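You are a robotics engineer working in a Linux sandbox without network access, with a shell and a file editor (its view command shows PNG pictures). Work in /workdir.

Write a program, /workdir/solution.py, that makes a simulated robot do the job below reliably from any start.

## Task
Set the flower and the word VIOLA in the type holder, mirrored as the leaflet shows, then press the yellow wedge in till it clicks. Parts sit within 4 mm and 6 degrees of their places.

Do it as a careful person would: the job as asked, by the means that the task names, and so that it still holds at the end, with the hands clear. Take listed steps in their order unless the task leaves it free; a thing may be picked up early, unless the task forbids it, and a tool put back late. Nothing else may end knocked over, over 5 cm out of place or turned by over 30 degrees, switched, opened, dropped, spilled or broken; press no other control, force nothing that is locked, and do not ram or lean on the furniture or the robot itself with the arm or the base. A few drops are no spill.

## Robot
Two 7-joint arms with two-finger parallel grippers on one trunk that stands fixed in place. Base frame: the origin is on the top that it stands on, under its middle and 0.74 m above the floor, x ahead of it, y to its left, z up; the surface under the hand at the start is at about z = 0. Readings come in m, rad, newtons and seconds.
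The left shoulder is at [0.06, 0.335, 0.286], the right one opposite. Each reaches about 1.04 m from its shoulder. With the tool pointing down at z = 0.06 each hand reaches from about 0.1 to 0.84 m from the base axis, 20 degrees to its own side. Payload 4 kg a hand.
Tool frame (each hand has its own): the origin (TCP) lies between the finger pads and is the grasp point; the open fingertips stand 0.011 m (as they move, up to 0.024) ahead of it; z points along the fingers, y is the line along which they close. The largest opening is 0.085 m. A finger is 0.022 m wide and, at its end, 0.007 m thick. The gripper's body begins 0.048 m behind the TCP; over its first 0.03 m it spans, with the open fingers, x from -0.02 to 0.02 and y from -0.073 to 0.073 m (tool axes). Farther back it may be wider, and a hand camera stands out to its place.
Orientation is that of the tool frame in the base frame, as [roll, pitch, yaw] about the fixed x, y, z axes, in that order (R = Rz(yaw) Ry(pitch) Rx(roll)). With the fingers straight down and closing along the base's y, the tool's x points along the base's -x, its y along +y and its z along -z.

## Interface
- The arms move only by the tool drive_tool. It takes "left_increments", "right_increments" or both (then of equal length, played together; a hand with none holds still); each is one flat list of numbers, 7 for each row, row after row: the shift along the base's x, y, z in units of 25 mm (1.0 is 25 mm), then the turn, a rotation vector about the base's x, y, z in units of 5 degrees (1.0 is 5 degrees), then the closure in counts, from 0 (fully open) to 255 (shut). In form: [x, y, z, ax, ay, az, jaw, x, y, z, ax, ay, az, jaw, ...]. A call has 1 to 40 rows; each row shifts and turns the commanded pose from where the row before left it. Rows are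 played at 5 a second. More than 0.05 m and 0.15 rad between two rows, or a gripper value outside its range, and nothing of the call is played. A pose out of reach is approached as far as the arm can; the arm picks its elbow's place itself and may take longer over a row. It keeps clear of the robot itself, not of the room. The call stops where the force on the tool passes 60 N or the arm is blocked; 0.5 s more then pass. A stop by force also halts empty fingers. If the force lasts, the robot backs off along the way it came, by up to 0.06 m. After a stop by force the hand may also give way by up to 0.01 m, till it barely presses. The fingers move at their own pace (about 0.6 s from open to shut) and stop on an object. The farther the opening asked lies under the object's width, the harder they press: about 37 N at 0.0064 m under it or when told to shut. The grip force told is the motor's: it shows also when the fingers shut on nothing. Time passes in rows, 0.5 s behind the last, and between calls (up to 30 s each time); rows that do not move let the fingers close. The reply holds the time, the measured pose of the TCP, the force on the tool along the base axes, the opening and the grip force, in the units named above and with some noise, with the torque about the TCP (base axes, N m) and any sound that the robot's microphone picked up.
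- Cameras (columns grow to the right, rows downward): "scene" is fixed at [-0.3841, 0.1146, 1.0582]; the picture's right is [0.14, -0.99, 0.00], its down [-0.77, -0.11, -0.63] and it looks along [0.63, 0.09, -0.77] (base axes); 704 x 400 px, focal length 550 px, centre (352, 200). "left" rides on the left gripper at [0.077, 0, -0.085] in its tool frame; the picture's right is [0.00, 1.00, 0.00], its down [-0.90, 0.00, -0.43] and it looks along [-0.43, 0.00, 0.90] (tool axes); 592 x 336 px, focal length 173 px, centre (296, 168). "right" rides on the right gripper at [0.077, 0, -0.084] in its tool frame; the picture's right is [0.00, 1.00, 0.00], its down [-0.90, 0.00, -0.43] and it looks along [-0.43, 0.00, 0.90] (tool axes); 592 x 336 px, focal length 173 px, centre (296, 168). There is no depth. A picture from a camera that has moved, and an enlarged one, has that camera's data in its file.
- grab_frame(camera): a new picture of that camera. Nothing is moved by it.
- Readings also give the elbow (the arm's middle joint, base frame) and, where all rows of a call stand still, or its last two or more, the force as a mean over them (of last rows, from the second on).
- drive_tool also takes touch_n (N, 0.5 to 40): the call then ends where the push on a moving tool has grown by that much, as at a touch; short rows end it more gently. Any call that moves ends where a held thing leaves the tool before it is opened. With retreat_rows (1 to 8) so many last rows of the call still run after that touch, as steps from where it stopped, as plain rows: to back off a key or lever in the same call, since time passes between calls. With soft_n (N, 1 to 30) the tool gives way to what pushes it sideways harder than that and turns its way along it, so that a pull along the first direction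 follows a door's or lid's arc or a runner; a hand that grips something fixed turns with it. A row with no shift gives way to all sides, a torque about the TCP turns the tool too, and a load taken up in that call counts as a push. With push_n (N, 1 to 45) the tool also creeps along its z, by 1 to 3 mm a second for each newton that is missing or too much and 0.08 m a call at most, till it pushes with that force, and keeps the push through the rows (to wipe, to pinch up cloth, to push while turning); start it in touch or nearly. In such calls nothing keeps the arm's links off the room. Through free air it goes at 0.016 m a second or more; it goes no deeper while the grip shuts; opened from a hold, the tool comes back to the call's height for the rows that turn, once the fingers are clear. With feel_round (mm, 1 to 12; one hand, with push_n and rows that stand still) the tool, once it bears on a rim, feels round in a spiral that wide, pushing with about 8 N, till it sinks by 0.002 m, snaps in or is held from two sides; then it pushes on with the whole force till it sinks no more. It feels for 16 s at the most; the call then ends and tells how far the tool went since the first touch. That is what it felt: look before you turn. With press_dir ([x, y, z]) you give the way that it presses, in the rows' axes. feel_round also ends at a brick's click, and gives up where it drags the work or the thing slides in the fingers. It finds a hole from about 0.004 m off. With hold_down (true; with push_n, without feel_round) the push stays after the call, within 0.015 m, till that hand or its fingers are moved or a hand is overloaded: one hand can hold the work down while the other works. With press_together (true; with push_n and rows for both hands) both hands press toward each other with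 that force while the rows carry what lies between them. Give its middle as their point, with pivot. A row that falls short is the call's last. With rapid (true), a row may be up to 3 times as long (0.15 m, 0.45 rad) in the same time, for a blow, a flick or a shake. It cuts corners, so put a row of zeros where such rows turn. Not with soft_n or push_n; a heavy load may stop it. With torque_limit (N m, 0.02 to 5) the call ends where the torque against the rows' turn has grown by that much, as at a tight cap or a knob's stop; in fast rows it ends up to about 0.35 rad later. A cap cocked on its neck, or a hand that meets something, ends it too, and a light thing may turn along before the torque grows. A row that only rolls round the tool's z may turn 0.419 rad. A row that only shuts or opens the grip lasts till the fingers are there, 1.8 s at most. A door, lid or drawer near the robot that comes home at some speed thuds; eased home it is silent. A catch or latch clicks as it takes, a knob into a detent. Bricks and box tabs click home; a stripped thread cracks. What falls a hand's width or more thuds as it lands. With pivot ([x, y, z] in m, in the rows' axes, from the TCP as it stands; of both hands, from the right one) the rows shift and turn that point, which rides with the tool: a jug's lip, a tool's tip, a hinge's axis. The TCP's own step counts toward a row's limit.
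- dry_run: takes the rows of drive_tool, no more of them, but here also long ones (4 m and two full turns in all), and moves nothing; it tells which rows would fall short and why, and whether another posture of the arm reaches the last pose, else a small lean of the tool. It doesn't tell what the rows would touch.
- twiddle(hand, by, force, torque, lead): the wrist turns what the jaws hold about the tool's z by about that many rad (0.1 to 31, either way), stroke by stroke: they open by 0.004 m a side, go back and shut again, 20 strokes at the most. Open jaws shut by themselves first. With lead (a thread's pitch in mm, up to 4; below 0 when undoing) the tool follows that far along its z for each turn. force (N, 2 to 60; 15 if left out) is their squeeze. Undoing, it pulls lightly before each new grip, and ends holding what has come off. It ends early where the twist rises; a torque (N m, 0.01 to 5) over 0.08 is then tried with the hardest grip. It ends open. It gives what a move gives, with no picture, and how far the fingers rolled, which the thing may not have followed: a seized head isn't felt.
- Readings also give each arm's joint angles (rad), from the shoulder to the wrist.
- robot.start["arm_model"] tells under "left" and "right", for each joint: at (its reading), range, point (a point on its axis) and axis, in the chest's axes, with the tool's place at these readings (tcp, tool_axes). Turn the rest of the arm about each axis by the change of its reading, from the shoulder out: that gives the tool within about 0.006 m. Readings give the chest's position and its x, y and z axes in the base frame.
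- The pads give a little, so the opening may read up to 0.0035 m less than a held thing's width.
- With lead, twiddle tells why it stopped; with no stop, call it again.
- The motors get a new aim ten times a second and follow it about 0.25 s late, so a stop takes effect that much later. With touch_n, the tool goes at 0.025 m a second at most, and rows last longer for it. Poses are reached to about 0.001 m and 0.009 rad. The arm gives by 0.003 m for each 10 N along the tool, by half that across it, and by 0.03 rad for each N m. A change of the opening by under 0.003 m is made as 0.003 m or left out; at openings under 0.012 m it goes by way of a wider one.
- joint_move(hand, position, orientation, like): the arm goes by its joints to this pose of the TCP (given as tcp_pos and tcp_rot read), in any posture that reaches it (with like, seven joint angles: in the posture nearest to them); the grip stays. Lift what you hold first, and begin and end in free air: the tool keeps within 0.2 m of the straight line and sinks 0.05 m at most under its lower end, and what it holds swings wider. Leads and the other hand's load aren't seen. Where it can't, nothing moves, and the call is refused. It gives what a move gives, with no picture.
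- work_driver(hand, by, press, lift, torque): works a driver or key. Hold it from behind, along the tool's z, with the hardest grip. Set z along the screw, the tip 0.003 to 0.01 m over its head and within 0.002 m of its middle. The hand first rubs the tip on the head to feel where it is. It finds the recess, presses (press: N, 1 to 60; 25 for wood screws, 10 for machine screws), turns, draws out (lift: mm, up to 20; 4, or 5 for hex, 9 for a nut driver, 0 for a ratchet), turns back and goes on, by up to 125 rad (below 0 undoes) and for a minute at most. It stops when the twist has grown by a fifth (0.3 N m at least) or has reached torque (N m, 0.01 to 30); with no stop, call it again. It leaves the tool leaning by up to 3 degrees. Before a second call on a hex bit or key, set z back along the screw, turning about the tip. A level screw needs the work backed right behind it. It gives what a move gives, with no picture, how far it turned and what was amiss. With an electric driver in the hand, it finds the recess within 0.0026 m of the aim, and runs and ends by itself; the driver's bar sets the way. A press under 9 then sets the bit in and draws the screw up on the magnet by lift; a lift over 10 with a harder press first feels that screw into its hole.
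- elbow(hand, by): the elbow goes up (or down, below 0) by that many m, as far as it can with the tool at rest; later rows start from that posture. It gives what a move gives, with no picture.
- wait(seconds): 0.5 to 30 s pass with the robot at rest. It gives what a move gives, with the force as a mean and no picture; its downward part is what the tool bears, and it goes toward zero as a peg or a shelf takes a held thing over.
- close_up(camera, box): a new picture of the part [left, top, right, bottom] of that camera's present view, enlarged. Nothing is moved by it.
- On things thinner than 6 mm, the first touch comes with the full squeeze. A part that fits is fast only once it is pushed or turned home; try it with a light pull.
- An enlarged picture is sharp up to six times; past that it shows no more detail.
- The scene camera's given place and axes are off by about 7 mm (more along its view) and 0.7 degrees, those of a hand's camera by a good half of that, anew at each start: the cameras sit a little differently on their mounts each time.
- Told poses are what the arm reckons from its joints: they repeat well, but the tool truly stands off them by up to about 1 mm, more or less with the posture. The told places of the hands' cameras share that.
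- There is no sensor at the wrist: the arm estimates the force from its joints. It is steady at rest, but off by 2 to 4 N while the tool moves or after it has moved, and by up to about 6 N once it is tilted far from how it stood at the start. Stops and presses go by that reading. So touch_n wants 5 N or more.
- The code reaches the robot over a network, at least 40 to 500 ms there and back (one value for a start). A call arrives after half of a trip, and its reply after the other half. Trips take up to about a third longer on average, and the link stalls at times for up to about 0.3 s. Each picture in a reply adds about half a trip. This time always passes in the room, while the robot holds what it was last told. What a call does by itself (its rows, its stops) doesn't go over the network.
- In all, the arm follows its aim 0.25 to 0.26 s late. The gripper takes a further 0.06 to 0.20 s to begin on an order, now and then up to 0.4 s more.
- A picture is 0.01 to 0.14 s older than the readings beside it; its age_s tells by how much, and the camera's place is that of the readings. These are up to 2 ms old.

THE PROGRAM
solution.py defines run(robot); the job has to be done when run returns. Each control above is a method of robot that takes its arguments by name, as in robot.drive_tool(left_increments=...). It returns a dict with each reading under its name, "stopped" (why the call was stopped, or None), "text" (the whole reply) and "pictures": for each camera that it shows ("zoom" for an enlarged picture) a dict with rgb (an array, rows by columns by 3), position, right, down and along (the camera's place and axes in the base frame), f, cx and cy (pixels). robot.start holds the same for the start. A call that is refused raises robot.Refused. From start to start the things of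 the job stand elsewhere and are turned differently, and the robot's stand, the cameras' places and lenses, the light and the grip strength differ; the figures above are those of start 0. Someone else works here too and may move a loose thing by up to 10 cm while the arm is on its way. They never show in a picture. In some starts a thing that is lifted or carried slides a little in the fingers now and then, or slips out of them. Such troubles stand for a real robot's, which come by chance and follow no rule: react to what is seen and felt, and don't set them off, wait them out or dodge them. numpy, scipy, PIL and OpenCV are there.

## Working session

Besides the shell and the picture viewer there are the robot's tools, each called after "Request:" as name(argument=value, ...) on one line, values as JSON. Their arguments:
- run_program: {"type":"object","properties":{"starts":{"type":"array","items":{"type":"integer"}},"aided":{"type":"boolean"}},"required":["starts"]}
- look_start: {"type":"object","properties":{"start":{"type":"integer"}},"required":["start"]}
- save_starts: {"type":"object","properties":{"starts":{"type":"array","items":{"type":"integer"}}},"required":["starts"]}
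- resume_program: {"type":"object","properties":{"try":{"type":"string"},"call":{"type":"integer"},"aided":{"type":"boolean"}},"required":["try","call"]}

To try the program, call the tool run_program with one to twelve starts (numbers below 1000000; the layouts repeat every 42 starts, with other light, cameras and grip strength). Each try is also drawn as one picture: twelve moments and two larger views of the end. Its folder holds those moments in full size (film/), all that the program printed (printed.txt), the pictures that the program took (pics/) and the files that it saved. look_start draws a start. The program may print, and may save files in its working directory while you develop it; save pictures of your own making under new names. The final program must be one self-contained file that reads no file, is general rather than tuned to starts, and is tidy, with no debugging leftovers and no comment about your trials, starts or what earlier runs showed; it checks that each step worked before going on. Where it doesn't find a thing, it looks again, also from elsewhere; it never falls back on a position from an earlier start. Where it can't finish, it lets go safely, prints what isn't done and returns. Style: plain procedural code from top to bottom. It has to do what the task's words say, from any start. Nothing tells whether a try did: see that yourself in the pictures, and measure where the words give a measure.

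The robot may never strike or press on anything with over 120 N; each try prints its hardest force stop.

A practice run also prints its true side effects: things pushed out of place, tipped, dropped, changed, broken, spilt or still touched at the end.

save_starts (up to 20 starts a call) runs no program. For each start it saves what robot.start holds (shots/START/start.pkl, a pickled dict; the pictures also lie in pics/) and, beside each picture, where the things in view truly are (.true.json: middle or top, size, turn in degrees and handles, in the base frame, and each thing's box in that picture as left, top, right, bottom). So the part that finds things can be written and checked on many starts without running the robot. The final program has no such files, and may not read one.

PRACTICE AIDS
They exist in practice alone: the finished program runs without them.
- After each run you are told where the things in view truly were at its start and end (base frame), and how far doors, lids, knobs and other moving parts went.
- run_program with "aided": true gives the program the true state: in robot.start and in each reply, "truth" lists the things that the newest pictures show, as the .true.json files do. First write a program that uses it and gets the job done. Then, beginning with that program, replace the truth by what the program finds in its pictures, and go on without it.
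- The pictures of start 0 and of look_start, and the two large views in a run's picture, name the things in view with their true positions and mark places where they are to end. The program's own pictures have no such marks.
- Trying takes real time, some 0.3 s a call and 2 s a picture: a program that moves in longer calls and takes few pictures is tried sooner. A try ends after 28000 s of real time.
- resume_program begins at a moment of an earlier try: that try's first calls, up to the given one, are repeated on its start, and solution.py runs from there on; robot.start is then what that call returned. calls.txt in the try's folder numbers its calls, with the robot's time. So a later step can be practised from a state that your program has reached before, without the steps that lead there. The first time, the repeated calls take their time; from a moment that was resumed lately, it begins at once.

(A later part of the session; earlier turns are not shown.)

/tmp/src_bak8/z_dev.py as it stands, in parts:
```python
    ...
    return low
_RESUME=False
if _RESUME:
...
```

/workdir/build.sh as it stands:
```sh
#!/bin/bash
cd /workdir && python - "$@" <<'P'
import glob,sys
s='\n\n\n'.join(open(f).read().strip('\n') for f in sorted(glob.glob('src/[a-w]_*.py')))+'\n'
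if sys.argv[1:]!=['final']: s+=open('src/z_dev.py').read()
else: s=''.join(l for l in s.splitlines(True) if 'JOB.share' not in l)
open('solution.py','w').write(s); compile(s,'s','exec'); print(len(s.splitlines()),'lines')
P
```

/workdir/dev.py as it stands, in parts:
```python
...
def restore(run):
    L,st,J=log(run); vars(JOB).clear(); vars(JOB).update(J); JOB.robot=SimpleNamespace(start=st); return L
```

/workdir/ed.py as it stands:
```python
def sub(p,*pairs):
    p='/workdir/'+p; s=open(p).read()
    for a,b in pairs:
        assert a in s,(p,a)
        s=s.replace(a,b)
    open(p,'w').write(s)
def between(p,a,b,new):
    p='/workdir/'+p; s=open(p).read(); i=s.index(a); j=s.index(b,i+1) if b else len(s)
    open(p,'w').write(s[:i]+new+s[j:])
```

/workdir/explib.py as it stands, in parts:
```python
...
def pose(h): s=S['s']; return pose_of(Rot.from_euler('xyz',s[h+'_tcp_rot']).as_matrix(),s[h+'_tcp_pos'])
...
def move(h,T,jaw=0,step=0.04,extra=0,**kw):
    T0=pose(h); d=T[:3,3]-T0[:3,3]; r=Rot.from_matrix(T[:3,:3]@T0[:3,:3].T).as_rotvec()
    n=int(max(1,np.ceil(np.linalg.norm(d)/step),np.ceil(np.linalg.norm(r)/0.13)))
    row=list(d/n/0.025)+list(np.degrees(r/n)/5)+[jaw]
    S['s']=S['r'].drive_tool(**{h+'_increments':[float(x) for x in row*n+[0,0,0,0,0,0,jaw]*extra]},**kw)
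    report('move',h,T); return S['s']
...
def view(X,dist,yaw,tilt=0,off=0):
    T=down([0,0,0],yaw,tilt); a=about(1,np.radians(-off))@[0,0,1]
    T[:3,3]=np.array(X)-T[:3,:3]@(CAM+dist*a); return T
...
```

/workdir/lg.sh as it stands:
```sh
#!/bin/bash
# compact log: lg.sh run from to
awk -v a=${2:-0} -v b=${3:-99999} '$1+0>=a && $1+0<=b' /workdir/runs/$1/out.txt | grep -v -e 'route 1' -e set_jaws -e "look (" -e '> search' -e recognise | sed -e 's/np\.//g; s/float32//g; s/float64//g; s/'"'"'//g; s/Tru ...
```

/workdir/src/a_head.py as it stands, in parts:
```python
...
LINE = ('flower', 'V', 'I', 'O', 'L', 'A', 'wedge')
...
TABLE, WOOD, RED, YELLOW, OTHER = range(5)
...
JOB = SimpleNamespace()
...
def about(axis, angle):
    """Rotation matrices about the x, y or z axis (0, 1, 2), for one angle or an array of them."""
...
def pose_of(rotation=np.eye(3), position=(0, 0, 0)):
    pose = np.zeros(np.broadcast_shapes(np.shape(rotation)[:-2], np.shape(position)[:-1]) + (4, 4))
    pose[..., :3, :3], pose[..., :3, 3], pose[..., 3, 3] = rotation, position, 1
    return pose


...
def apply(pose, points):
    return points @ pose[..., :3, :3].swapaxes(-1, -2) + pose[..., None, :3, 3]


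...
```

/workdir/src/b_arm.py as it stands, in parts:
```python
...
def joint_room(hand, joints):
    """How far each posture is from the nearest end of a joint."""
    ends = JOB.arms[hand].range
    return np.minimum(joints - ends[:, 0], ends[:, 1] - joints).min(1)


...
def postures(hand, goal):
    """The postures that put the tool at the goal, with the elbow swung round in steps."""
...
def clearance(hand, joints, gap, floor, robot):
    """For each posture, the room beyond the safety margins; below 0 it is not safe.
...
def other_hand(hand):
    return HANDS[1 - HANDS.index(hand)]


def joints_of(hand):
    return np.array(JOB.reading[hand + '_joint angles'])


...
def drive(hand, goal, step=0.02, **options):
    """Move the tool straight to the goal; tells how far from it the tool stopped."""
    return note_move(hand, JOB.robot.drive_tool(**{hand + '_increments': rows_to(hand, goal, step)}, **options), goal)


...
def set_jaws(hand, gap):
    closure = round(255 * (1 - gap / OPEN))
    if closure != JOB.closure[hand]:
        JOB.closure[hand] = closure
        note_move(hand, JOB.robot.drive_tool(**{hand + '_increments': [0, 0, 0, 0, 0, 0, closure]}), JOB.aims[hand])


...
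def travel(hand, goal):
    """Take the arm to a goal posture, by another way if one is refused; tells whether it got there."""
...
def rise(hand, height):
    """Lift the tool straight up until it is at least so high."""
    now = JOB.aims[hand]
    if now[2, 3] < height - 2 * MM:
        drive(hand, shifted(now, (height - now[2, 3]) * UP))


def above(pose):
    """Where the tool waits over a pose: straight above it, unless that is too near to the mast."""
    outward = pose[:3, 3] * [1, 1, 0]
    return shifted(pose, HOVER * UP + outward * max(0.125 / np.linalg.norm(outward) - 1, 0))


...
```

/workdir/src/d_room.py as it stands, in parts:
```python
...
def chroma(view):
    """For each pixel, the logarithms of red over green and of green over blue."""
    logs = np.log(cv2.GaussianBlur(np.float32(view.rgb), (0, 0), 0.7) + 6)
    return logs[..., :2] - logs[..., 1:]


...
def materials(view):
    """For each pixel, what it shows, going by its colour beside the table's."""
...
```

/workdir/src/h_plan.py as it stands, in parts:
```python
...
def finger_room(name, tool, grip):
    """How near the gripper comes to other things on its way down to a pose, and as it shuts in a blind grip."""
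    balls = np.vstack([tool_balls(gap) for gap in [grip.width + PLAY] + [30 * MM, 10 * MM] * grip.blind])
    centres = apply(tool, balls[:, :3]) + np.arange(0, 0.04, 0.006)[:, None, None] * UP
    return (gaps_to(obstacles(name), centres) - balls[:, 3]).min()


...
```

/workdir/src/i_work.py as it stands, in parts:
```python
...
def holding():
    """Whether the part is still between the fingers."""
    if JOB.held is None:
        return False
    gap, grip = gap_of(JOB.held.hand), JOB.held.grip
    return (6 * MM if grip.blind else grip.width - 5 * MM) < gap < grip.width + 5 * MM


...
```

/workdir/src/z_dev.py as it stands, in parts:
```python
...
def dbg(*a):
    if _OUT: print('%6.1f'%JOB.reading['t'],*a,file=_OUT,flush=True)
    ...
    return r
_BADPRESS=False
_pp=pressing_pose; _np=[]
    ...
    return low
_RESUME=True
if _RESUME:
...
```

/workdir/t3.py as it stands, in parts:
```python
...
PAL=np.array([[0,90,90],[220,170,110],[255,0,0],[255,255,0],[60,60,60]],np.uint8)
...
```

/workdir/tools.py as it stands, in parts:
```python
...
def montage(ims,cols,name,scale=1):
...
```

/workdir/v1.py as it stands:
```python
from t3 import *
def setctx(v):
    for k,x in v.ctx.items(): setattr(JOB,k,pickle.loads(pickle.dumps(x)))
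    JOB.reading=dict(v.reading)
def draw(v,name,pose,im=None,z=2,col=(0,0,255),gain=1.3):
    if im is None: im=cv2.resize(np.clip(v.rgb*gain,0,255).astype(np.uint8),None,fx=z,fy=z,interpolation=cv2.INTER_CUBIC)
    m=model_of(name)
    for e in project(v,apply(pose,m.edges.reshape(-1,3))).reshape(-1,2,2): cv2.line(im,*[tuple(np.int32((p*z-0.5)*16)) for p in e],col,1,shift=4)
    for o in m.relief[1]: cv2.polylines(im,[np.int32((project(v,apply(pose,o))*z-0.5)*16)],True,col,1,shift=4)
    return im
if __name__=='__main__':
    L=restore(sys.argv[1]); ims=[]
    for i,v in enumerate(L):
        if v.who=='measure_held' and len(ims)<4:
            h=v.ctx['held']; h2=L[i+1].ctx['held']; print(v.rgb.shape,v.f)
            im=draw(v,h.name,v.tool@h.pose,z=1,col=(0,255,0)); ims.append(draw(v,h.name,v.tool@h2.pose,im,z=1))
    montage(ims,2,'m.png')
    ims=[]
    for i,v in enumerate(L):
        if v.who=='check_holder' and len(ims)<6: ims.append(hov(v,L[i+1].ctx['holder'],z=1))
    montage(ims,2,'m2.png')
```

```bash
cd /workdir; python - <<'E'
from ed import *
sub('src/z_dev.py',("_RESUME=True","_RESUME=False"),
("_BADPRESS=False","""_EDGE=True
_take2=take
def take(name,move):
    r=_take2(name,move); seed=int(JOB.robot.start['pictures']['scene']['rgb'].sum())%100000
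    if _EDGE and r and not move.grip.blind and name not in _dropped and name in (LINE[seed%3],LINE[3+seed//3%3],'wedge'):
        _dropped.add(name); rng=np.random.default_rng(seed+LINE.index(name)); hand=JOB.held.hand
        for _ in range(60):
            others=[n for n in JOB.places if n in LINE and n!='wedge']; H=JOB.holder
            if others and rng.random()<0.4:
                P=JOB.places[rng.choice(others)]; a=rng.uniform(0,6.3); p=P[:3,3]+rng.uniform(0.016,0.021)*np.array([np.cos(a),np.sin(a),0]); p[2]=0.052
            else:
                p=apply(H,np.array([rng.uniform(-0.08,0.08),rng.choice([-1,1])*rng.uniform(0.039,0.046),0.045]))[0]
            low=pose_of(about(2,rng.uniform(0,6.3))@about(1,np.pi-rng.uniform(-0.3,0.5)),p); low=low@pose_of(position=-JOB.held.pose[:3,3])
            if finger_room(name,low,JOB.held.grip)<0.002: continue
            q=postures(hand,above(low))
            if len(q)==0: continue
            q=q[(clearance(hand,q,0.03,0.05,JOB.parked[other_hand(hand)]).min(1)>0.005)&(joint_room(hand,q)>0.3)]
            if len(q) and travel(hand,q[np.abs(q-joints_of(hand)).sum(1).argmin()]) and holding():
                drive(hand,low,0.01); dbg('> FORCEDROP'); set_jaws(hand,JOB.held.grip.width+0.012); rise(hand,0.135); set_jaws(hand,0); return False
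            if not holding(): return False
    return r
_BADPRESS=False"""))
E
./build.sh; cat fin.py
```

```text
1701 lines
import sys,glob,cv2,numpy as np
ims=[]
for d in sorted(glob.glob(f'runs/{sys.argv[1]}_*')):
    f=sorted(p for p in glob.glob(d+'/pics/*.png') if 'zoom' in p)[-1]
    im=cv2.resize(cv2.imread(f),(444,252)); cv2.putText(im,d.split('start')[1],(3,18),0,0.6,(0,255,255),2); ims.append(im)
while len(ims)%3: ims.append(ims[0]*0)
cv2.imwrite('m.png',np.vstack([np.hstack(ims[i:i+3]) for i in range(0,len(ims),3)]))
```

Request:
run_program(starts=[143,144,145,146,147,148,149,150], aided=true)

```text
start 143: the program ran to its end; ended at 704 s after 355 calls; force stops 0; side effects: none; picture: runs/061_start143/film.png
truly, at the start (base frame, m): type holder middle [0.19, -0.045, 0.014], turned 88.0 degrees; flower block middle [0.301, -0.034, 0.013], turned -117.0 degrees; letter v block middle [0.334, 0.217, 0.013], turned -59.0 degrees; letter i block middle [0.271, -0.161, 0.013], turned 102.0 degrees; letter o block middle [0.154, 0.104, 0.013], turned -43.0 degrees; letter l block middle [0.344, 0.145, 0.013], turned -151.0 degrees; letter a block middle [0.032, 0.102, 0.013], turned -81.0 degrees; yellow wedge middle [0.258, 0.177, 0.008], turned -149.0 degrees; leaflet middle [0.567, -0.035, 0.133], turned -91.0 degrees; letter t block middle [0.178, 0.24, 0.013], turned -86.0 degrees; letter f block middle [0.178, -0.18, 0.013], turned -96.0 degrees
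truly, at the end (base frame, m): type holder middle [0.19, -0.045, 0.014], turned 88.0 degrees; flower block middle [0.192, 0.012, 0.029], turned 88.0 degrees; letter v block middle [0.191, -0.01, 0.029], turned 89.0 degrees; letter i block middle [0.19, -0.026, 0.029], turned 89.0 degrees; letter o block middle [0.189, -0.044, 0.029], turned 89.0 degrees; letter l block middle [0.189, -0.064, 0.029], turned 89.0 degrees; letter a block middle [0.188, -0.083, 0.029], turned 89.0 degrees; yellow wedge middle [0.188, -0.104, 0.031], turned 88.0 degrees
The flower slipped out of the fingers and is sought again.
The V slipped out of the fingers and is sought again.
The O slipped out of the fingers and is sought again.
The wedge slipped out of the fingers and is sought again.
The line is set and the wedge has clicked.

start 144: the program ran to its end; ended at 170 s after 123 calls; force stops 0; side effects: ty flower is still touched; picture: runs/061_start144/film.png
truly, at the start (base frame, m): type holder middle [0.377, -0.077, 0.014], turned -172.0 degrees; flower block middle [0.291, -0.229, 0.013], turned -148.0 degrees; letter v block middle [0.316, 0.188, 0.013], turned 58.0 degrees; letter i block middle [0.18, 0.056, 0.013], turned -144.0 degrees; letter o block middle [0.239, 0.056, 0.013], turned -118.0 degrees; letter l block middle [0.437, 0.122, 0.013], turned -168.0 degrees; letter a block middle [0.069, -0.066, 0.013], turned 85.0 degrees; yellow wedge middle [0.385, 0.182, 0.008], turned 40.0 degrees; leaflet middle [0.597, -0.055, 0.133], turned -90.0 degrees; letter t block middle [0.228, 0.19, 0.013], turned -86.0 degrees; letter f block middle [0.228, -0.23, 0.013], turned -96.0 degrees
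truly, at the end (base frame, m): type holder middle [0.377, -0.077, 0.014], turned -172.0 degrees; flower block middle [0.011, -0.06, 0.015], turned -170.0 degrees; letter v block middle [0.316, 0.188, 0.013], turned 58.0 degrees; letter i block middle [0.18, 0.056, 0.013], turned -144.0 degrees; letter o block middle [0.239, 0.056, 0.013], turned -118.0 degrees; letter l block middle [0.437, 0.122, 0.013], turned -168.0 degrees; letter a block middle [0.069, -0.066, 0.013], turned 85.0 degrees; yellow wedge middle [0.385, 0.182, 0.008], turned 40.0 degrees
The flower slipped out of the fingers and is sought again.
Not done, because the flower cannot be reached. Still to set: flower, V, I, O, L, A, wedge.

start 145: the program ran to its end; ended at 547 s after 345 calls; force stops 0; side effects: none; picture: runs/061_start145/film.png
truly, at the start (base frame, m): type holder middle [0.242, -0.079, 0.014], turned 99.0 degrees; flower block middle [0.123, -0.133, 0.013], turned 94.0 degrees; letter v block middle [0.186, 0.066, 0.013], turned -86.0 degrees; letter i block middle [0.364, -0.114, 0.013], turned 138.0 degrees; letter o block middle [0.332, -0.064, 0.013], turned 100.0 degrees; letter l block middle [0.343, -0.227, 0.013], turned 82.0 degrees; letter a block middle [0.145, -0.014, 0.013], turned -125.0 degrees; yellow wedge middle [0.379, -0.01, 0.008], turned 108.0 degrees; leaflet middle [0.567, -0.111, 0.133], turned -80.0 degrees; letter t block middle [0.228, 0.09, 0.013], turned -86.0 degrees; letter f block middle [0.228, -0.33, 0.013], turned -96.0 degrees
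truly, at the end (base frame, m): type holder middle [0.242, -0.079, 0.014], turned 99.0 degrees; flower block middle [0.233, -0.023, 0.029], turned 99.0 degrees; letter v block middle [0.237, -0.044, 0.029], turned 99.0 degrees; letter i block middle [0.239, -0.061, 0.029], turned -81.0 degrees; letter o block middle [0.242, -0.078, 0.029], turned 99.0 degrees; letter l block middle [0.245, -0.098, 0.029], turned 99.0 degrees; letter a block middle [0.248, -0.117, 0.029], turned 99.0 degrees; yellow wedge middle [0.251, -0.137, 0.031], turned -81.0 degrees
The I slipped out of the fingers and is sought again.
The A slipped out of the fingers and is sought again.
The wedge slipped out of the fingers and is sought again.
The wedge slipped out of the fingers and is sought again.
The line is set and the wedge has clicked.

start 146: the program ran to its end; ended at 559 s after 361 calls; force stops 0; side effects: none; picture: runs/061_start146/film.png
truly, at the start (base frame, m): type holder middle [0.173, -0.177, 0.014], turned -95.0 degrees; flower block middle [0.222, -0.009, 0.013], turned 32.0 degrees; letter v block middle [0.289, -0.202, 0.013], turned 161.0 degrees; letter o block middle [0.161, -0.006, 0.013], turned -107.0 degrees; letter l block middle [0.065, -0.117, 0.013], turned -71.0 degrees; letter a block middle [0.308, -0.15, 0.013], turned 76.0 degrees; yellow wedge middle [0.297, -0.262, 0.008], turned 22.0 degrees; leaflet middle [0.503, -0.263, 0.133], turned -95.0 degrees
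truly, at the end (base frame, m): type holder middle [0.173, -0.177, 0.014], turned -95.0 degrees; flower block middle [0.168, -0.234, 0.029], turned -95.0 degrees; letter v block middle [0.169, -0.212, 0.029], turned -95.0 degrees; letter i block middle [0.171, -0.196, 0.029], turned 85.0 degrees; letter o block middle [0.172, -0.178, 0.029], turned -95.0 degrees; letter l block middle [0.174, -0.158, 0.029], turned -95.0 degrees; letter a block middle [0.176, -0.139, 0.029], turned -95.0 degrees; yellow wedge middle [0.178, -0.119, 0.031], turned -95.0 degrees
The flower slipped out of the fingers and is sought again.
The A slipped out of the fingers and is sought again.
The wedge slipped out of the fingers and is sought again.
The line is set and the wedge has clicked.

start 147: the program ran to its end; ended at 711 s after 412 calls; force stops 0; side effects: none; picture: runs/061_start147/film.png
truly, at the start (base frame, m): type holder middle [0.263, -0.137, 0.014], turned -93.0 degrees; flower block middle [0.438, -0.097, 0.013], turned 0.0 degrees; letter v block middle [0.148, 0.16, 0.013], turned 81.0 degrees; letter i block middle [0.39, -0.259, 0.013], turned -131.0 degrees; letter o block middle [0.193, 0.002, 0.013], turned -97.0 degrees; letter l block middle [0.393, -0.205, 0.013], turned -47.0 degrees; letter a block middle [0.185, -0.074, 0.013], turned -77.0 degrees; yellow wedge middle [0.332, 0.2, 0.008], turned -175.0 degrees; leaflet middle [0.644, -0.043, 0.133], turned -88.0 degrees; letter t block middle [0.228, 0.09, 0.013], turned -86.0 degrees; letter f block middle [0.228, -0.33, 0.013], turned -96.0 degrees
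truly, at the end (base frame, m): type holder middle [0.263, -0.137, 0.014], turned -93.0 degrees; flower block middle [0.26, -0.193, 0.029], turned -93.0 degrees; letter v block middle [0.262, -0.172, 0.029], turned -93.0 degrees; letter i block middle [0.262, -0.155, 0.029], turned -93.0 degrees; letter o block middle [0.263, -0.138, 0.029], turned -94.0 degrees; letter l block middle [0.265, -0.118, 0.029], turned -93.0 degrees; letter a block middle [0.265, -0.098, 0.029], turned -93.0 degrees; yellow wedge middle [0.267, -0.078, 0.031], turned 87.0 degrees
The V slipped out of the fingers and is sought again.
The I slipped out of the fingers and is sought again.
The L slipped out of the fingers and is sought again.
The wedge slipped out of the fingers and is sought again.
The wedge slipped out of the fingers and is sought again.
The wedge slipped out of the fingers and is sought again.
The line is set and the wedge has clicked.

start 148: the program ran to its end; ended at 925 s after 521 calls; force stops 0; side effects: none; picture: runs/061_start148/film.png
truly, at the start (base frame, m): type holder middle [0.295, 0.08, 0.014], turned -64.0 degrees; flower block middle [0.381, 0.319, 0.013], turned 156.0 degrees; letter v block middle [0.509, 0.218, 0.013], turned 102.0 degrees; letter i block middle [0.512, 0.346, 0.013], turned -121.0 degrees; letter o block middle [0.444, 0.181, 0.013], turned 67.0 degrees; letter l block middle [0.331, 0.28, 0.013], turned -45.0 degrees; letter a block middle [0.395, 0.126, 0.013], turned 92.0 degrees; yellow wedge middle [0.185, 0.322, 0.008], turned -116.0 degrees; letter t block middle [0.437, 0.398, 0.013], turned -131.0 degrees; leaflet middle [0.598, 0.05, 0.133], turned -132.0 degrees; letter f block middle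 [0.14, 0.1, 0.013], turned -141.0 degrees
truly, at the end (base frame, m): type holder middle [0.295, 0.08, 0.014], turned -64.0 degrees; flower block middle [0.319, 0.029, 0.029], turned -64.0 degrees; letter v block middle [0.31, 0.048, 0.029], turned -64.0 degrees; letter i block middle [0.303, 0.063, 0.029], turned 116.0 degrees; letter o block middle [0.295, 0.079, 0.029], turned 116.0 degrees; letter l block middle [0.287, 0.097, 0.029], turned -64.0 degrees; letter a block middle [0.278, 0.114, 0.029], turned -64.0 degrees; yellow wedge middle [0.269, 0.133, 0.031], turned 116.0 degrees
The I slipped out of the fingers and is sought again.
The I slipped out of the fingers and is sought again.
The I slipped out of the fingers and is sought again.
The I slipped out of the fingers and is sought again.
The I slipped out of the fingers and is sought again.
The A slipped out of the fingers and is sought again.
The A slipped out of the fingers and is sought again.
The wedge slipped out of the fingers and is sought again.
The wedge slipped out of the fingers and is sought again.
The wedge slipped out of the fingers and is sought again.
The wedge slipped out of the fingers and is sought again.
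The line is set and the wedge has clicked.

start 149: the program ran to its end; ended at 739 s after 363 calls; force stops 0; side effects: none; picture: runs/061_start149/film.png
truly, at the start (base frame, m): type holder middle [0.283, -0.116, 0.014], turned 94.0 degrees; flower block middle [0.182, -0.276, 0.013], turned -172.0 degrees; letter v block middle [0.387, -0.172, 0.013], turned 78.0 degrees; letter i block middle [0.392, -0.119, 0.013], turned 168.0 degrees; letter o block middle [0.122, -0.005, 0.013], turned 157.0 degrees; letter l block middle [0.346, -0.347, 0.013], turned 179.0 degrees; letter a block middle [0.177, -0.224, 0.013], turned -13.0 degrees; yellow wedge middle [0.429, -0.015, 0.008], turned -117.0 degrees; letter t block middle [0.228, 0.09, 0.013], turned -86.0 degrees; leaflet middle [0.643, -0.153, 0.133], turned -92.0 degrees; leaflet middle [0.447, -1.0, 0.133], turned -90.0 degrees; letter f block middle [0.228, -0.33, 0.013], turned -96.0 degrees
truly, at the end (base frame, m): type holder middle [0.283, -0.116, 0.014], turned 94.0 degrees; flower block middle [0.279, -0.06, 0.029], turned 94.0 degrees; letter v block middle [0.281, -0.081, 0.029], turned 93.0 degrees; letter i block middle [0.281, -0.098, 0.029], turned -87.0 degrees; letter o block middle [0.282, -0.115, 0.029], turned 93.0 degrees; letter l block middle [0.284, -0.136, 0.029], turned 92.0 degrees; letter a block middle [0.285, -0.155, 0.029], turned 92.0 degrees; yellow wedge middle [0.286, -0.175, 0.031], turned 93.0 degrees
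The V slipped out of the fingers and is sought again.
The L slipped out of the fingers and is sought again.
The wedge slipped out of the fingers and is sought again.
The line is set and the wedge has clicked.

start 150: the program ran to its end; ended at 596 s after 359 calls; force stops 0; side effects: none; picture: runs/061_start150/film.png
truly, at the start (base frame, m): type holder middle [0.314, 0.283, 0.014], turned -129.0 degrees; flower block middle [0.202, 0.348, 0.013], turned 67.0 degrees; letter v block middle [0.263, 0.438, 0.013], turned 123.0 degrees; letter i block middle [0.402, 0.205, 0.013], turned 53.0 degrees; letter o block middle [0.307, 0.14, 0.013], turned 154.0 degrees; letter l block middle [0.3, 0.399, 0.013], turned -93.0 degrees; letter a block middle [0.171, 0.166, 0.013], turned 67.0 degrees; yellow wedge middle [0.352, 0.192, 0.008], turned 136.0 degrees; letter t block middle [0.437, 0.397, 0.013], turned -131.0 degrees; leaflet middle [0.602, 0.003, 0.133], turned -142.0 degrees; letter f block middle [0.14, 0.1, 0.013], turned -141.0 degrees
truly, at the end (base frame, m): type holder middle [0.314, 0.283, 0.014], turned -129.0 degrees; flower block middle [0.278, 0.24, 0.029], turned -129.0 degrees; letter v block middle [0.293, 0.256, 0.029], turned -129.0 degrees; letter i block middle [0.303, 0.269, 0.029], turned 51.0 degrees; letter o block middle [0.314, 0.282, 0.029], turned -129.0 degrees; letter l block middle [0.327, 0.297, 0.029], turned -129.0 degrees; letter a block middle [0.339, 0.313, 0.029], turned -129.0 degrees; yellow wedge middle [0.352, 0.329, 0.031], turned -129.0 degrees
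The V slipped out of the fingers and is sought again.
The L slipped out of the fingers and is sought again.
The wedge slipped out of the fingers and is sought again.
The line is set and the wedge has clicked.
```

```bash
cd /workdir; python sm.py 061 | sed -e 's/>inspect\( ok([^)]*)\)*/>insp/g' | cut -c1-420; grep -h "identify_leaning.*True" runs/061_*/out.txt | wc -l; W=200 ./lg.sh 061_start144 40 | grep -v -e travel -e fit_holder | head -30
```

```text
061_start143 
  29:f[r 0] notake 72:[r 0] notake 82:[r 0] SLIP notravel noseat 101:[r 0] h-0.4 ok(0.0)
  137:V[r 0] >FORCEDROP 173:[rx 0>0] h-0.7 206:[l -40>50] REFUSED h1.5 251:[r 0] h0.1 ok(-0.98) Il0:-0.3/0.0
  334:O[r 0] >FORCEDROP 373:[l -40>50] notake 387:[l -40>50] h3.7 432:[l 0] h-0.3 ok(-0.33) Ll0:2.5/-0.0 Ar0:-0.7/-0.32
  554:w[l -40>50] DQ >FORCEDROP 600:[l -40>50] h2.7 650:[l 0] h0.2 ok(0.02) >press_wedge >pressing {['heard: snap']} >insp >let_go END t703.6 cpu84
061_start144 
  25:f[l 0] notake 59:[l 0] >FORCEDROP NOPLAN NOPLAN NOPLAN NOPLAN NOPLAN >let_go END t170.4 cpu74
061_start145  fl0:-1.1/-0.0
  64:V[l -20] slid(-0.0,-3.0,3) h-0.2 ok(-0.72)
  95:I[r 0] >FORCEDROP 135:[l -40>50] h2.1 185:[l 0] h0.8 ok(0.0) Ol0:-0.4/-0.0 Ll0:0.2/-0.33
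  260:A[l 0] >FORCEDROP 283:[lx -40>50] slid(0.0,1.0,-0) h0.9 316:[rx -40>50] h0.4 358:[r -10] slid(-0.0,-4.0,-0) h0.2 ok(-0.34)
  391:w[r -40>50] >FORCEDROP 423:[r 0>0] h0.2 448:[l -40>50] slid(-2.0,0.0,9) h1.5 489:[l 0] SLIP notravel noseat 503:[l 0] h1.5 ok(0.0) >press_wedge >pressing {['heard: snap']} >insp >let_go END t546.7 cpu70
061_start146  {['left hand out of reach, approached as far as the}
  24:f[l 0] >FORCEDROP 65:[lx 40>40] h-0.2 99:[l 0] h0.1 ok(-0.0) Vl0:-1.0/-0.0 Il-20:-0.3/-0.75 Ol0:-0.4/0.0 Ll0:-0.7/-0.98
  256:A[l 0] >FORCEDROP 278:[rx -40>50] h2.4 322:[rx -40>50] REFUSED REFUSED REFUSED REFUSED REFUSED REFUSED notravel nodown >put_aside slid(-0.0,0.0,-0) h-0.4 360:[rx -40>50] REFUSED REFUSED REFUSED REFUSED REFUSED h1.5 392:[l 0] h-0.7 ok(0.0)
  440:w[lx 0>0] >FORCEDROP 464:[l -40>50] h0.8 507:[l 0] h0.3 ok(0.01) >press_wedge >pressing {['heard: snap']} >insp DQ ok(0.09) ok(-0.67) ok(0.24) ok(-0.15) MISFIT(8.37) ok(-0.03) ok(0.0) ok(-0.0) >let_go END t559.0 cpu65
061_start147  fl0:-0.0/-0.0
  75:V[r 10] SLIP notake 95:[r 10] h-0.5 ok(-0.0)
  127:I[r 0] >FORCEDROP 160:[r 10>10] h0.2 193:[r 50>-40] h-0.7 230:[r 0] h-0.2 ok(-0.33) Ol0:-0.4/0.0
  294:L[l 0] >FORCEDROP 316:[l -10>-10] h0.4 348:[l 50>-40] slid(0.0,-0.5,6) h-0.5 388:[l 0] notake 394:[l 0] h0.6 ok(-0.33) Al0:-0.3/0.0
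  446:w[l -40>50] >FORCEDROP 488:[lx 15 BLIND45] notake 501:[lx 15 BLIND45] >put_aside SLIP notravel nodown >review >insp 524:[rx 0>0] h-0.0 560:[l 50>-40] SLIP notake 609:[r -40>50] h1.5 660:[r 0] h0.6 ok(0.0) >press_wedge >pressing {['heard: snap']} >insp >let_go END t710.6 cpu118
061_start148 
  27:f[l 0] slid(0.0,-3.0,0) h-1.2 ok(-0.33) Vl0:-0.4/-0.0
  113:I[l 0] >FORCEDROP 157:[lx 0>0] h-0.0 192:[l -40>50] SLIP notake 212:[l -40>50] SLIP notravel nodown 239:[lx 0>0] SLIP notake 259:[r -40>50] SLIP notravel nodown 296:[rx 50>-40] h-0.2 331:[lx -40>50] h1.1 378:[l 0] h-0.6 ok(-0.0) Ol0:0.1/0.0 Ll-10:-0.8/0.34
  464:A[l 0] >FORCEDROP 486:[l 50>-40] notake 494:[l 50>-40] SLIP notravel nodown 520:[lx 40>40] notake 534:[lx 50>50] slid(-0.0,-0.0,-0) h0.8 557:[l -40>50] h1.1 597:[l 0] h-0.6 ok(-0.33)
  624:w[l 50>-40] >FORCEDROP 659:[l -40>50] SLIP notravel nodown 689:[l 50>-40] SLIP notravel nodown 713:[l -40>50] notake 731:[l -40>50] notake 740:[l -40>50] notake 749:[l -40>50] notake 758:[r -40>50] notake 783:[r 0>0] SLIP notravel nodown 803:[r 0>0] h-0.8 827:[r 50>-40] h-0.1 872:[l -10] h0.6 ok(0.01) >press_wedge >pressing {['heard: snap']} >insp >let_go END t924.8 cpu191
061_start149  fl-10:-0.6/0.0
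  93:V[r 0] >FORCEDROP 132:[r -40>50] h2.4 177:[l -40>50] h3.0 229:[r 0] h-0.0 ok(-0.65) Ir0:0.6/-0.33 Or0:0.4/0.33
  345:L[r 0] >FORCEDROP 377:[l 0>0] h-0.0 422:[r -40>50] h1.5 471:[r 0] h-0.8 ok(-1.63) Al0:0.5/0.33
  554:w[l -40>50] >FORCEDROP 595:[l 0>0] h-0.1 626:[r -40>50] h1.4 677:[l 0] h1.1 ok(0.0) >press_wedge >pressing {['heard: snap']} >insp >let_go END t738.8 cpu79
061_start150  fr0:-0.9/-0.0
  77:V[l -20] >FORCEDROP 124:[lx 0>0] h-0.2 158:[lx -40>50] h1.7 190:[l 0] h-1.2 ok(-0.0) Ir0:0.2/-0.66 Or10:-0.1/-0.31
  293:L[r 20] >FORCEDROP 317:[l -40>50] h1.6 356:[l 0] h-0.7 ok(-0.0)
  390:A[r -10] notake 412:[r 10] notake 422:[r 10] h0.0 ok(-0.0)
  456:w[l -40>50] >FORCEDROP 486:[l 0>0] h-0.9 510:[l -40>50] h2.1 549:[l 10] h1.6 ok(0.01) >press_wedge >pressing {['heard: snap']} >insp >let_go END t595.6 cpu62
1
  47.0 identify_leaning (flower, False, 2257) 
  47.0 identify [293.0, -226.0] False None []
  47.0 identify_leaning (flower, False, 2289) 
  47.0 identify [281.0, -235.0] False None []
  47.0 take (flower, False) cpu 2.8
  47.0 identify_leaning (flower, False, 2308) 
  47.0 identify [293.0, -226.0] False None []
  47.0 identify_leaning (flower, False, 2309) 
  47.0 identify [281.0, -236.0] False None []
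  58.6 identify_on_line (flower, None, ) 
  58.6 identify_leaning (flower, False, 2279) 
  58.6 identify [55.0, -700.0] False None []
  58.6 identify [163.0, -664.0] True None []
  58.6 identify_leaning (flower, False, 151) 
  58.6 identify [547.0, -268.0] False None []
  58.6 identify_leaning (flower, False, 1949) 
  58.6 identify [300.0, -220.0] False None [(flower, (292.4 -228.9 11.7|0.0 -0.0 -147.7), 0.7, TE(1.4 0.1|0.3) z13.0)]
  58.6 next_move (flower, left, sets, 28, 0, 0, (292.4 -228.9 11.7|0.0 -0.0 -147.7), (322.4 -84.7 28.0|-0.0 0.0 -172.2), 1.3) 
  70.7 identify_leaning (flower, False, 2365) 
  70.7 identify [293.0, -227.0] False None [(flower, (290.0 -229.9 11.8|0.0 0.0 -147.6), 0.64, TE(-1.0 -0.9|0.4) z13.0)]
  75.4 drive (l, z35.8, err, [-0.5, 0.1, -0.4], F, [0.0, -1.2, 0.9], gap, 0.0376, , {touch_n: 7}) 
  78.7 take (flower, True) 
  86.1 > FORCEDROP
  89.5 identify_leaning (flower, False, 754) 
  89.5 identify [17.0, -60.0] False None [(flower, (12.6 -61.8 15.0|-180.0 -0.0 100.7), 0.78, TE(1.6 -2.8|-87.3) z15.0)]
  89.5 next_move NOPLAN cpu 3.6
 100.1 identify_on_line (flower, None, ) 
 100.1 identify [165.0, -665.0] True None []
 100.1 identify_leaning (flower, False, 2310) 
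 100.1 identify [55.0, -702.0] False None []
```

```bash
cd /workdir; grep -E "recognise|look " runs/061_start144/out.txt | sed -n 18,40p | cut -c1-120; W=170 ./lg.sh 061_start148 700 783 | grep -v -e travel -e fit_holder | head -40; cat > t72.py <<'E'
from v1 import *
ims=[]
for run,t0,t1 in (('061_start144',40,72),('061_start148',715,770)):
    L=restore(run)
    for v in [v for v in L if t0<v.t<t1 and v.who=='look_again'][:3]:
        setctx(v); ims+=[cv2.resize(v.rgb,(444,252)),cv2.resize(PAL[materials(v)],(444,252))]
montage(ims,4,'m.png')
E
python t72.py
```

```text
  25.1 recognise ('A', 15, 489, 0.46, 0.61) 
  25.1 look ('12l', 'scan') 
  25.1 recognise ('I', 8, 1218, 0.65, 0.9) 
  25.1 recognise ('I', 15, 748, 0.81, 0.93) 
  25.1 look ('13r', 'scan') 
  25.1 recognise ('wedge', 4, 870, 0.7, 0.61) 
  25.1 look ('14r', 'scan') 
  25.1 recognise ('flower', 8, 2203, 0.84, 0.89) 
  25.1 look ('15r', 'scan') 
  25.1 recognise ('A', 8, 2138, 0.72, 0.97) 
  25.1 look ('16r', 'scan') 
  25.1 recognise ('F', 8, 1694, 0.77, 0.82) 
  47.0 look ('17l', 'look_again') 
  47.0 recognise ('flower', 8, 2257, 0.51, 0.86) 
  47.0 recognise ('flower', 5, 771, 0.14, 0.22) 
  47.0 recognise ('flower', 8, 2289, 0.51, 0.86) 
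  47.0 recognise ('flower', 5, 589, 0.4, 0.86) 
  47.0 look ('18l', 'search') 
  47.0 look ('19l', 'scan') 
  47.0 recognise ('flower', 8, 2308, 0.54, 0.75) 
  47.0 recognise ('flower', 5, 813, 0.14, 0.46) 
  47.0 recognise ('flower', 8, 2309, 0.54, 0.75) 
  47.0 recognise ('flower', 5, 592, 0.42, 0.86) 
 701.3 identify_leaning (wedge, False, 1029) 
 701.3 identify [182.0, 317.0] True None [(wedge, (181.2 316.7 7.8|-162.1 -90.0 0.0), 0.98, TE(-0.8 -0.3|2.9) z8.0)]
 701.3 identify [172.0, 348.0] False None []
 705.8 drive (l, z25.3, err, [-0.2, -0.1, 0.0], F, [0.6, -0.4, 1.7], gap, 0.0368, , {touch_n: 7}) 
 709.4 take (wedge, True) 
 709.4    TEXT joint_move [stopped (left hand): the held thing left the tool; the commanded pose is now the measured one]
 709.4    DQ [ 0.08  0.04  0.13  0.1  -0.03 -0.08 -0.38]
 713.0 set_down False 
 713.0 identify_leaning (wedge, False, 1080) 
 713.0 identify [104.0, 138.0] True None [(wedge, (100.4 131.7 7.8|127.0 -90.0 0.0), 0.99, TE(-1.6 -0.3|-22.0) z8.0)]
 713.0 identify_leaning (wedge, False, 1083) 
 713.0 identify [-243.0, -180.0] True None []
 713.0 identify [-306.0, -109.0] False None []
 713.0 next_move (wedge, left, STAGE, 28, -40, 50, (100.4 131.7 7.8|127.0 -90.0 0.0), (250.0 250.0 14.8|0.0 0.0 -60.0), 4.2) cpu 7.4
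 730.7 identify_leaning (wedge, False, 504) 
 730.7 identify [132.0, 110.0] True None []
 730.7 take (wedge, False) 
 730.7 identify_leaning (wedge, False, 1061) 
 730.7 identify [105.0, 125.0] True None [(wedge, (101.9 130.7 7.7|127.4 -90.0 0.0), 0.96, TE(-0.1 -1.3|-21.6) z8.0)]
 730.7 next_move (wedge, left, STAGE, 28, -40, 50, (101.9 130.7 7.7|127.4 -90.0 0.0), (250.0 250.0 14.8|0.0 0.0 -60.0), 3.9) cpu 6.3
 739.8 identify_leaning (wedge, False, 516) 
 739.8 identify [132.0, 111.0] True None []
 739.8 take (wedge, False) 
 739.8 identify_leaning (wedge, False, 1077) 
 739.8 identify [105.0, 125.0] True None [(wedge, (102.4 130.9 7.7|127.2 -90.0 0.0), 0.95, TE(0.4 -1.1|-21.8) z8.0)]
 739.8 next_move (wedge, left, STAGE, 28, -40, 50, (102.4 130.9 7.7|127.2 -90.0 0.0), (250.0 250.0 14.8|0.0 0.0 -60.0), 3.9) cpu 6.2
 748.7 identify_leaning (wedge, False, 525) 
 748.7 identify [132.0, 111.0] True None []
 748.7 take (wedge, False) 
 748.7 identify_leaning (wedge, False, 1081) 
 748.7 identify [104.0, 125.0] True None [(wedge, (101.1 130.8 7.7|127.3 -90.0 0.0), 0.95, TE(-0.9 -1.2|-21.7) z8.0)]
 748.7 next_move (wedge, left, STAGE, 28, -40, 50, (101.1 130.8 7.7|127.3 -90.0 0.0), (250.0 250.0 14.8|0.0 0.0 -60.0), 3.9) cpu 6.3
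 757.8 identify_leaning (wedge, False, 500) 
 757.8 identify [132.0, 111.0] True None []
 757.8 take (wedge, False) 
 757.8 identify_leaning (wedge, False, 1129) 
 757.8 identify [105.0, 125.0] True None [(wedge, (101.9 131.0 7.7|127.5 -90.0 0.0), 0.96, TE(-0.1 -1.0|-21.5) z8.0)]
 757.8 next_move (wedge, right, STAGE, 28, -40, 50, (101.9 131.0 7.7|127.5 -90.0 0.0), (250.0 250.0 14.8|0.0 0.0 -120.0), 4.2) cpu 7.8
```

View /workdir/m.png

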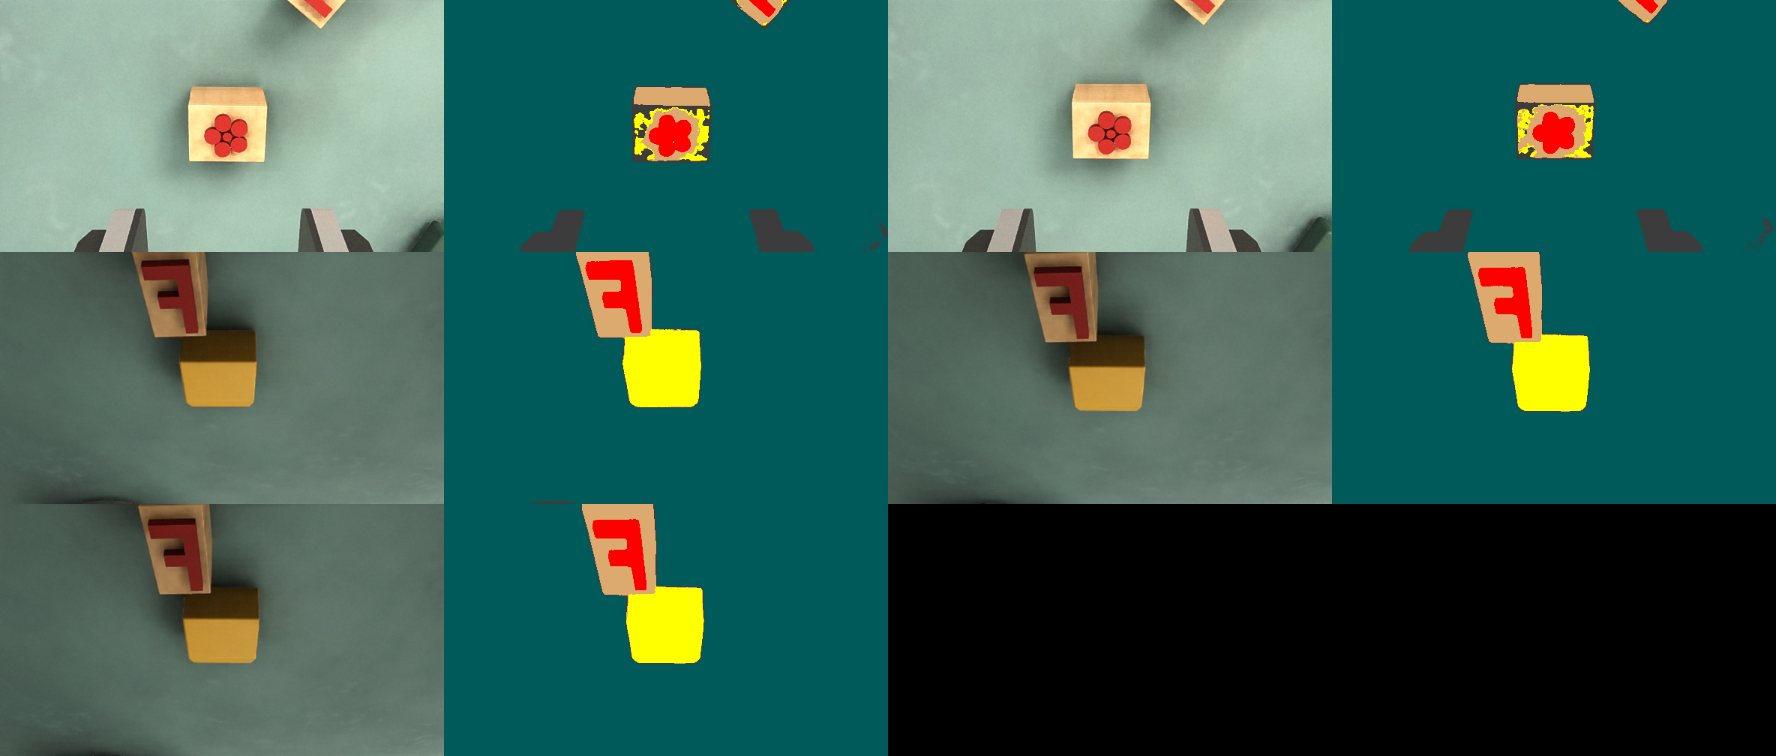

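```bash
cd /workdir; sed -n 1,62p src/d_room.py; cat > t73.py <<'E'
from v1 import *
L=restore('061_start144'); v=[v for v in L if v.name=='17l'][0]; setctx(v); print(JOB.tints)
m=materials(v); h,w=m.shape; box=np.s_[int(h*.42):int(h*.63),int(w*.43):int(w*.59)]
for k in (WOOD,YELLOW,OTHER,RED):
    p=v.rgb[box][m[box]==k]; print(k,len(p),np.percentile(p,[5,50,95],axis=0).tolist())
for v in L:
    if v.who=='scan':
        m=materials(v); p=v.rgb[m==YELLOW]
        if len(p)>1500: print(v.name,len(p),np.percentile(p,[5,50,95],axis=0).tolist())
E
python t73.py
```

```text
# ---------------------------------------------------------------- colours and the room

def chroma(view):
    """For each pixel, the logarithms of red over green and of green over blue."""
    logs = np.log(cv2.GaussianBlur(np.float32(view.rgb), (0, 0), 0.7) + 6)
    return logs[..., :2] - logs[..., 1:]


def learn_tint(view):
    """Take the table's colour in this camera from the stretch in front of the robot."""
    spots = grid(np.linspace(0.15, 0.4, 30), np.linspace(-0.25, 0.25, 50), [0])
    JOB.tints[view.hand] = np.median(sample(chroma(view), project(view, spots)).reshape(-1, 2), 0)


def materials(view):
    """For each pixel, what it shows, going by its colour beside the table's."""
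    if not hasattr(view, 'materials'):
        red, yellow = (chroma(view) - JOB.tints[view.hand]).transpose(2, 0, 1)
        warm = (red + yellow > 0.5) & (view.rgb.max(2) > 20)
        shade = np.select([red - yellow > 0.7, yellow > np.minimum(red, 0.56)], [RED, YELLOW], WOOD)
        view.materials = np.select([warm, np.hypot(red, yellow) < 0.16], [shade, TABLE], OTHER)
    return view.materials


def disc(radius):
    return cv2.getStructuringElement(cv2.MORPH_ELLIPSE, (2 * radius + 1, 2 * radius + 1))


def bare_table(view):
    """The wide stretches of table in a picture."""
    table = cv2.morphologyEx(np.uint8((materials(view) == TABLE) & (view.rgb[..., 1] > 30)), cv2.MORPH_OPEN, disc(2))
    _, labels, stats, _ = cv2.connectedComponentsWithStats(table)
    return table * (stats[labels, cv2.CC_STAT_AREA] > 5000)


def map_room(views):
    """Map how far each spot is from the table's edges, the walls, tall things and things of any kind.

    The table's edge nearest to the robot is open; the others count as walls. Wide patches where no
    view shows the table count as tall things.
    """
    cells = grid(*(CORNER[i] + (np.arange(CELLS[i]) + 0.5) * CELL for i in (0, 1)), [0])[:, :, 0]
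    bare = np.any([sample(bare_table(view), project(view, cells)) > 0.5 for view in views], 0)
    corners = cv2.boxPoints(cv2.minAreaRect(np.float32(cells[bare][:, :2])))
    normals = normals_of(np.stack([corners, np.roll(corners, -1, 0)], 1))
    normals *= np.sign(((corners.mean(0) - corners) * normals).sum(1))[:, None]
    inside = ((cells[:, :, None, :2] - corners) * normals).sum(3)
    front = on_map(inside, np.zeros(3)).argmin()
    JOB.back, JOB.to_edge, JOB.to_wall = np.append(normals[front], 0), inside.min(2), np.delete(inside, front, 2).min(2)
    feet = [solid(pose_of(position=arm.points[0] * [1, 1, 0]), (0, 0, 0), 0.12) for arm in JOB.arms.values()]
    hidden = np.uint8(~bare & (JOB.to_edge > 0) & (gaps_to(feet + [solid(pose_of(), (0, 0, 0), 0.12)], cells) > 0))
    tall = hidden & cv2.dilate(cv2.erode(hidden, disc(5)), disc(8))
    JOB.to_tall = (ndimage.distance_transform_edt(tall == 0) - ndimage.distance_transform_edt(tall)) * CELL
    JOB.to_thing = ndimage.distance_transform_edt(bare) * CELL
{'left': array([-0.157389  ,  0.10275051], dtype=float32), 'right': array([-0.21984491,  0.08027086], dtype=float32)}
1 1699 [[182.9, 85.0, 52.0], [254.0, 207.0, 139.0], [255.0, 225.0, 156.0]]
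3 1505 [[251.0, 222.0, 146.0], [255.0, 230.0, 155.0], [255.0, 236.0, 160.0]]
4 1263 [[252.0, 234.0, 160.0], [255.0, 240.0, 166.0], [255.0, 253.0, 185.0]]
2 2183 [[109.0, 16.0, 7.0], [226.0, 57.0, 48.0], [230.0, 70.0, 59.0]]
7l 4492 [[138.0, 113.0, 44.0], [254.0, 223.0, 63.0], [255.0, 229.0, 84.0]]
8l 4948 [[84.0, 68.0, 31.0], [253.0, 213.0, 59.0], [255.0, 219.0, 77.64999999999964]]
10l 3980 [[154.0, 121.0, 45.0], [255.0, 220.0, 62.0], [255.0, 225.0, 81.0]]
13r 12172 [[70.0, 37.0, 10.0], [141.0, 90.0, 27.0], [235.0, 215.0, 120.44999999999891]]
19l 2622 [[252.0, 220.0, 144.0], [255.0, 229.0, 155.0], [255.0, 235.0, 161.0]]
23l 7025 [[84.0, 58.0, 9.0], [179.0, 145.0, 37.0], [255.0, 251.0, 125.0]]
24l 9438 [[65.0, 51.0, 9.0], [160.0, 130.0, 32.0], [254.0, 234.0, 108.0]]
26l 2009 [[41.0, 32.0, 3.0], [254.0, 251.0, 99.0], [255.0, 255.0, 157.0]]
29l 2712 [[252.0, 224.0, 150.0], [255.0, 231.0, 156.0], [255.0, 236.0, 161.0]]
33l 10149 [[68.0, 52.0, 8.0], [155.0, 125.0, 31.0], [253.0, 231.0, 109.0]]
34l 7726 [[73.0, 51.0, 6.0], [155.0, 125.0, 30.0], [255.0, 236.75, 116.0]]
39r 12112 [[71.0, 37.0, 10.0], [138.0, 86.0, 26.0], [228.0, 206.0, 112.0]]
40r 8048 [[43.0, 22.0, 3.0], [95.0, 53.0, 11.0], [211.0, 189.64999999999964, 95.0]]
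45l 10735 [[69.0, 52.0, 8.0], [155.0, 122.0, 30.0], [252.0, 229.0, 108.0]]
46l 8812 [[77.0, 54.0, 8.0], [163.0, 130.0, 32.0], [255.0, 238.0, 116.0]]
51r 12301 [[75.0, 39.0, 10.0], [142.0, 90.0, 27.0], [239.0, 221.0, 127.0]]
56l 10623 [[75.0, 56.0, 10.0], [167.0, 133.0, 33.0], [255.0, 241.0, 112.0]]
57l 8699 [[74.0, 51.0, 7.0], [154.0, 123.0, 30.0], [253.0, 231.10000000000036, 112.0]]
62r 12297 [[65.0, 34.0, 8.0], [132.0, 83.0, 24.0], [236.0, 221.0, 126.0]]
63r 12253 [[62.0, 32.0, 7.0], [124.0, 77.0, 23.0], [231.0, 217.0, 121.39999999999964]]
68l 10621 [[74.0, 55.0, 9.0], [163.0, 130.0, 32.0], [255.0, 238.0, 112.0]]
69l 8410 [[77.0, 55.0, 8.0], [164.0, 131.0, 32.0], [255.0, 237.0, 116.0]]
74r 11998 [[78.0, 40.0, 11.0], [147.0, 94.0, 28.0], [239.14999999999964, 213.14999999999964, 113.14999999999964]]
75r 7415 [[48.700000000000045, 24.0, 4.0], [103.0, 57.0, 13.0], [231.0, 209.0, 103.29999999999927]]
```

```bash
cd /workdir; cat > t74.py <<'E'
from v1 import *
import multiprocessing as mp
def mat(view,new):
    red, yellow = (chroma(view) - JOB.tints[view.hand]).transpose(2, 0, 1)
    if new: red = np.maximum(red, np.where((view.rgb[..., 0] > 248) & (yellow > 0.15), 0.4, -9))
    warm = (red + yellow > 0.5) & (view.rgb.max(2) > 20)
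    shade = np.select([red - yellow > 0.7, yellow > np.minimum(red, 0.56)], [RED, YELLOW], WOOD)
    return np.select([warm, np.hypot(red, yellow) < 0.16], [shade, TABLE], OTHER)
def one(run):
    try: L=restore(run)
    except Exception: return []
    out=[]
    for v in L[::2]:
        if v.hand not in JOB.tints or (v.rgb[...,0]>248).sum()<300: continue
        a,b=mat(v,0),mat(v,1); ch=(a!=b).sum()
        out.append((ch,run,v.name,v.who,v.rgb,np.uint8(a),np.uint8(b)))
    out.sort(key=lambda o:-o[0]); res={}
    for o in out: res.setdefault(o[3] in('survey','search','lookouts'),o)
    return list(res.values())
if __name__=='__main__':
    runs=[d.split('/')[-2] for d in sorted(glob.glob('runs/*/log.pkl')) if int(d.split('/')[1][:3])>=28]
    with mp.Pool(2) as p: R=sum(p.map(one,runs,1),[])
    R.sort(key=lambda o:-o[0]); print(len(runs),[(o[0],o[1],o[3]) for o in R[:24]])
    ims=[]; used=set()
    for o in R:
        k=(o[1].split('start')[1],o[3] in('survey','search','lookouts'))
        if k in used or len(used)>=12: continue
        used.add(k); ims+=[cv2.resize(x,(296,168)) for x in (o[4],PAL[o[5]],PAL[o[6]])]
    montage(ims,6,'m.png')
E
OMP_NUM_THREADS=1 timeout 570 python t74.py
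```

```text
96 [(np.int64(1865), '032_start106', 'scan'), (np.int64(1826), '029_start93', 'measure_held'), (np.int64(1778), '031_start106', 'scan'), (np.int64(1319), '061_start144', 'scan'), (np.int64(1198), '033_start118', 'scan'), (np.int64(1162), '028_start77', 'scan'), (np.int64(1056), '029_start96', 'scan'), (np.int64(965), '054_start139', 'scan'), (np.int64(934), '041_start124', 'scan'), (np.int64(782), '052_start2029', 'scan'), (np.int64(774), '054_start2029', 'scan'), (np.int64(772), '053_start2029', 'scan'), (np.int64(770), '029_start95', 'scan'), (np.int64(756), '045_start2029', 'scan'), (np.int64(704), '052_start49', 'scan'), (np.int64(629), '040_start121', 'scan'), (np.int64(583), '061_start144', 'search'), (np.int64(553), '054_start141', 'calibrate'), (np.int64(543), '052_start132', 'scan'), (np.int64(536), '040_start124', 'scan'), (np.int64(528), '030_start100', 'scan'), (np.int64(502), '041_start130', 'scan'), (np.int64(480), '054_start140', 'scan'), (np.int64(465), '041_start128', 'search')]
```

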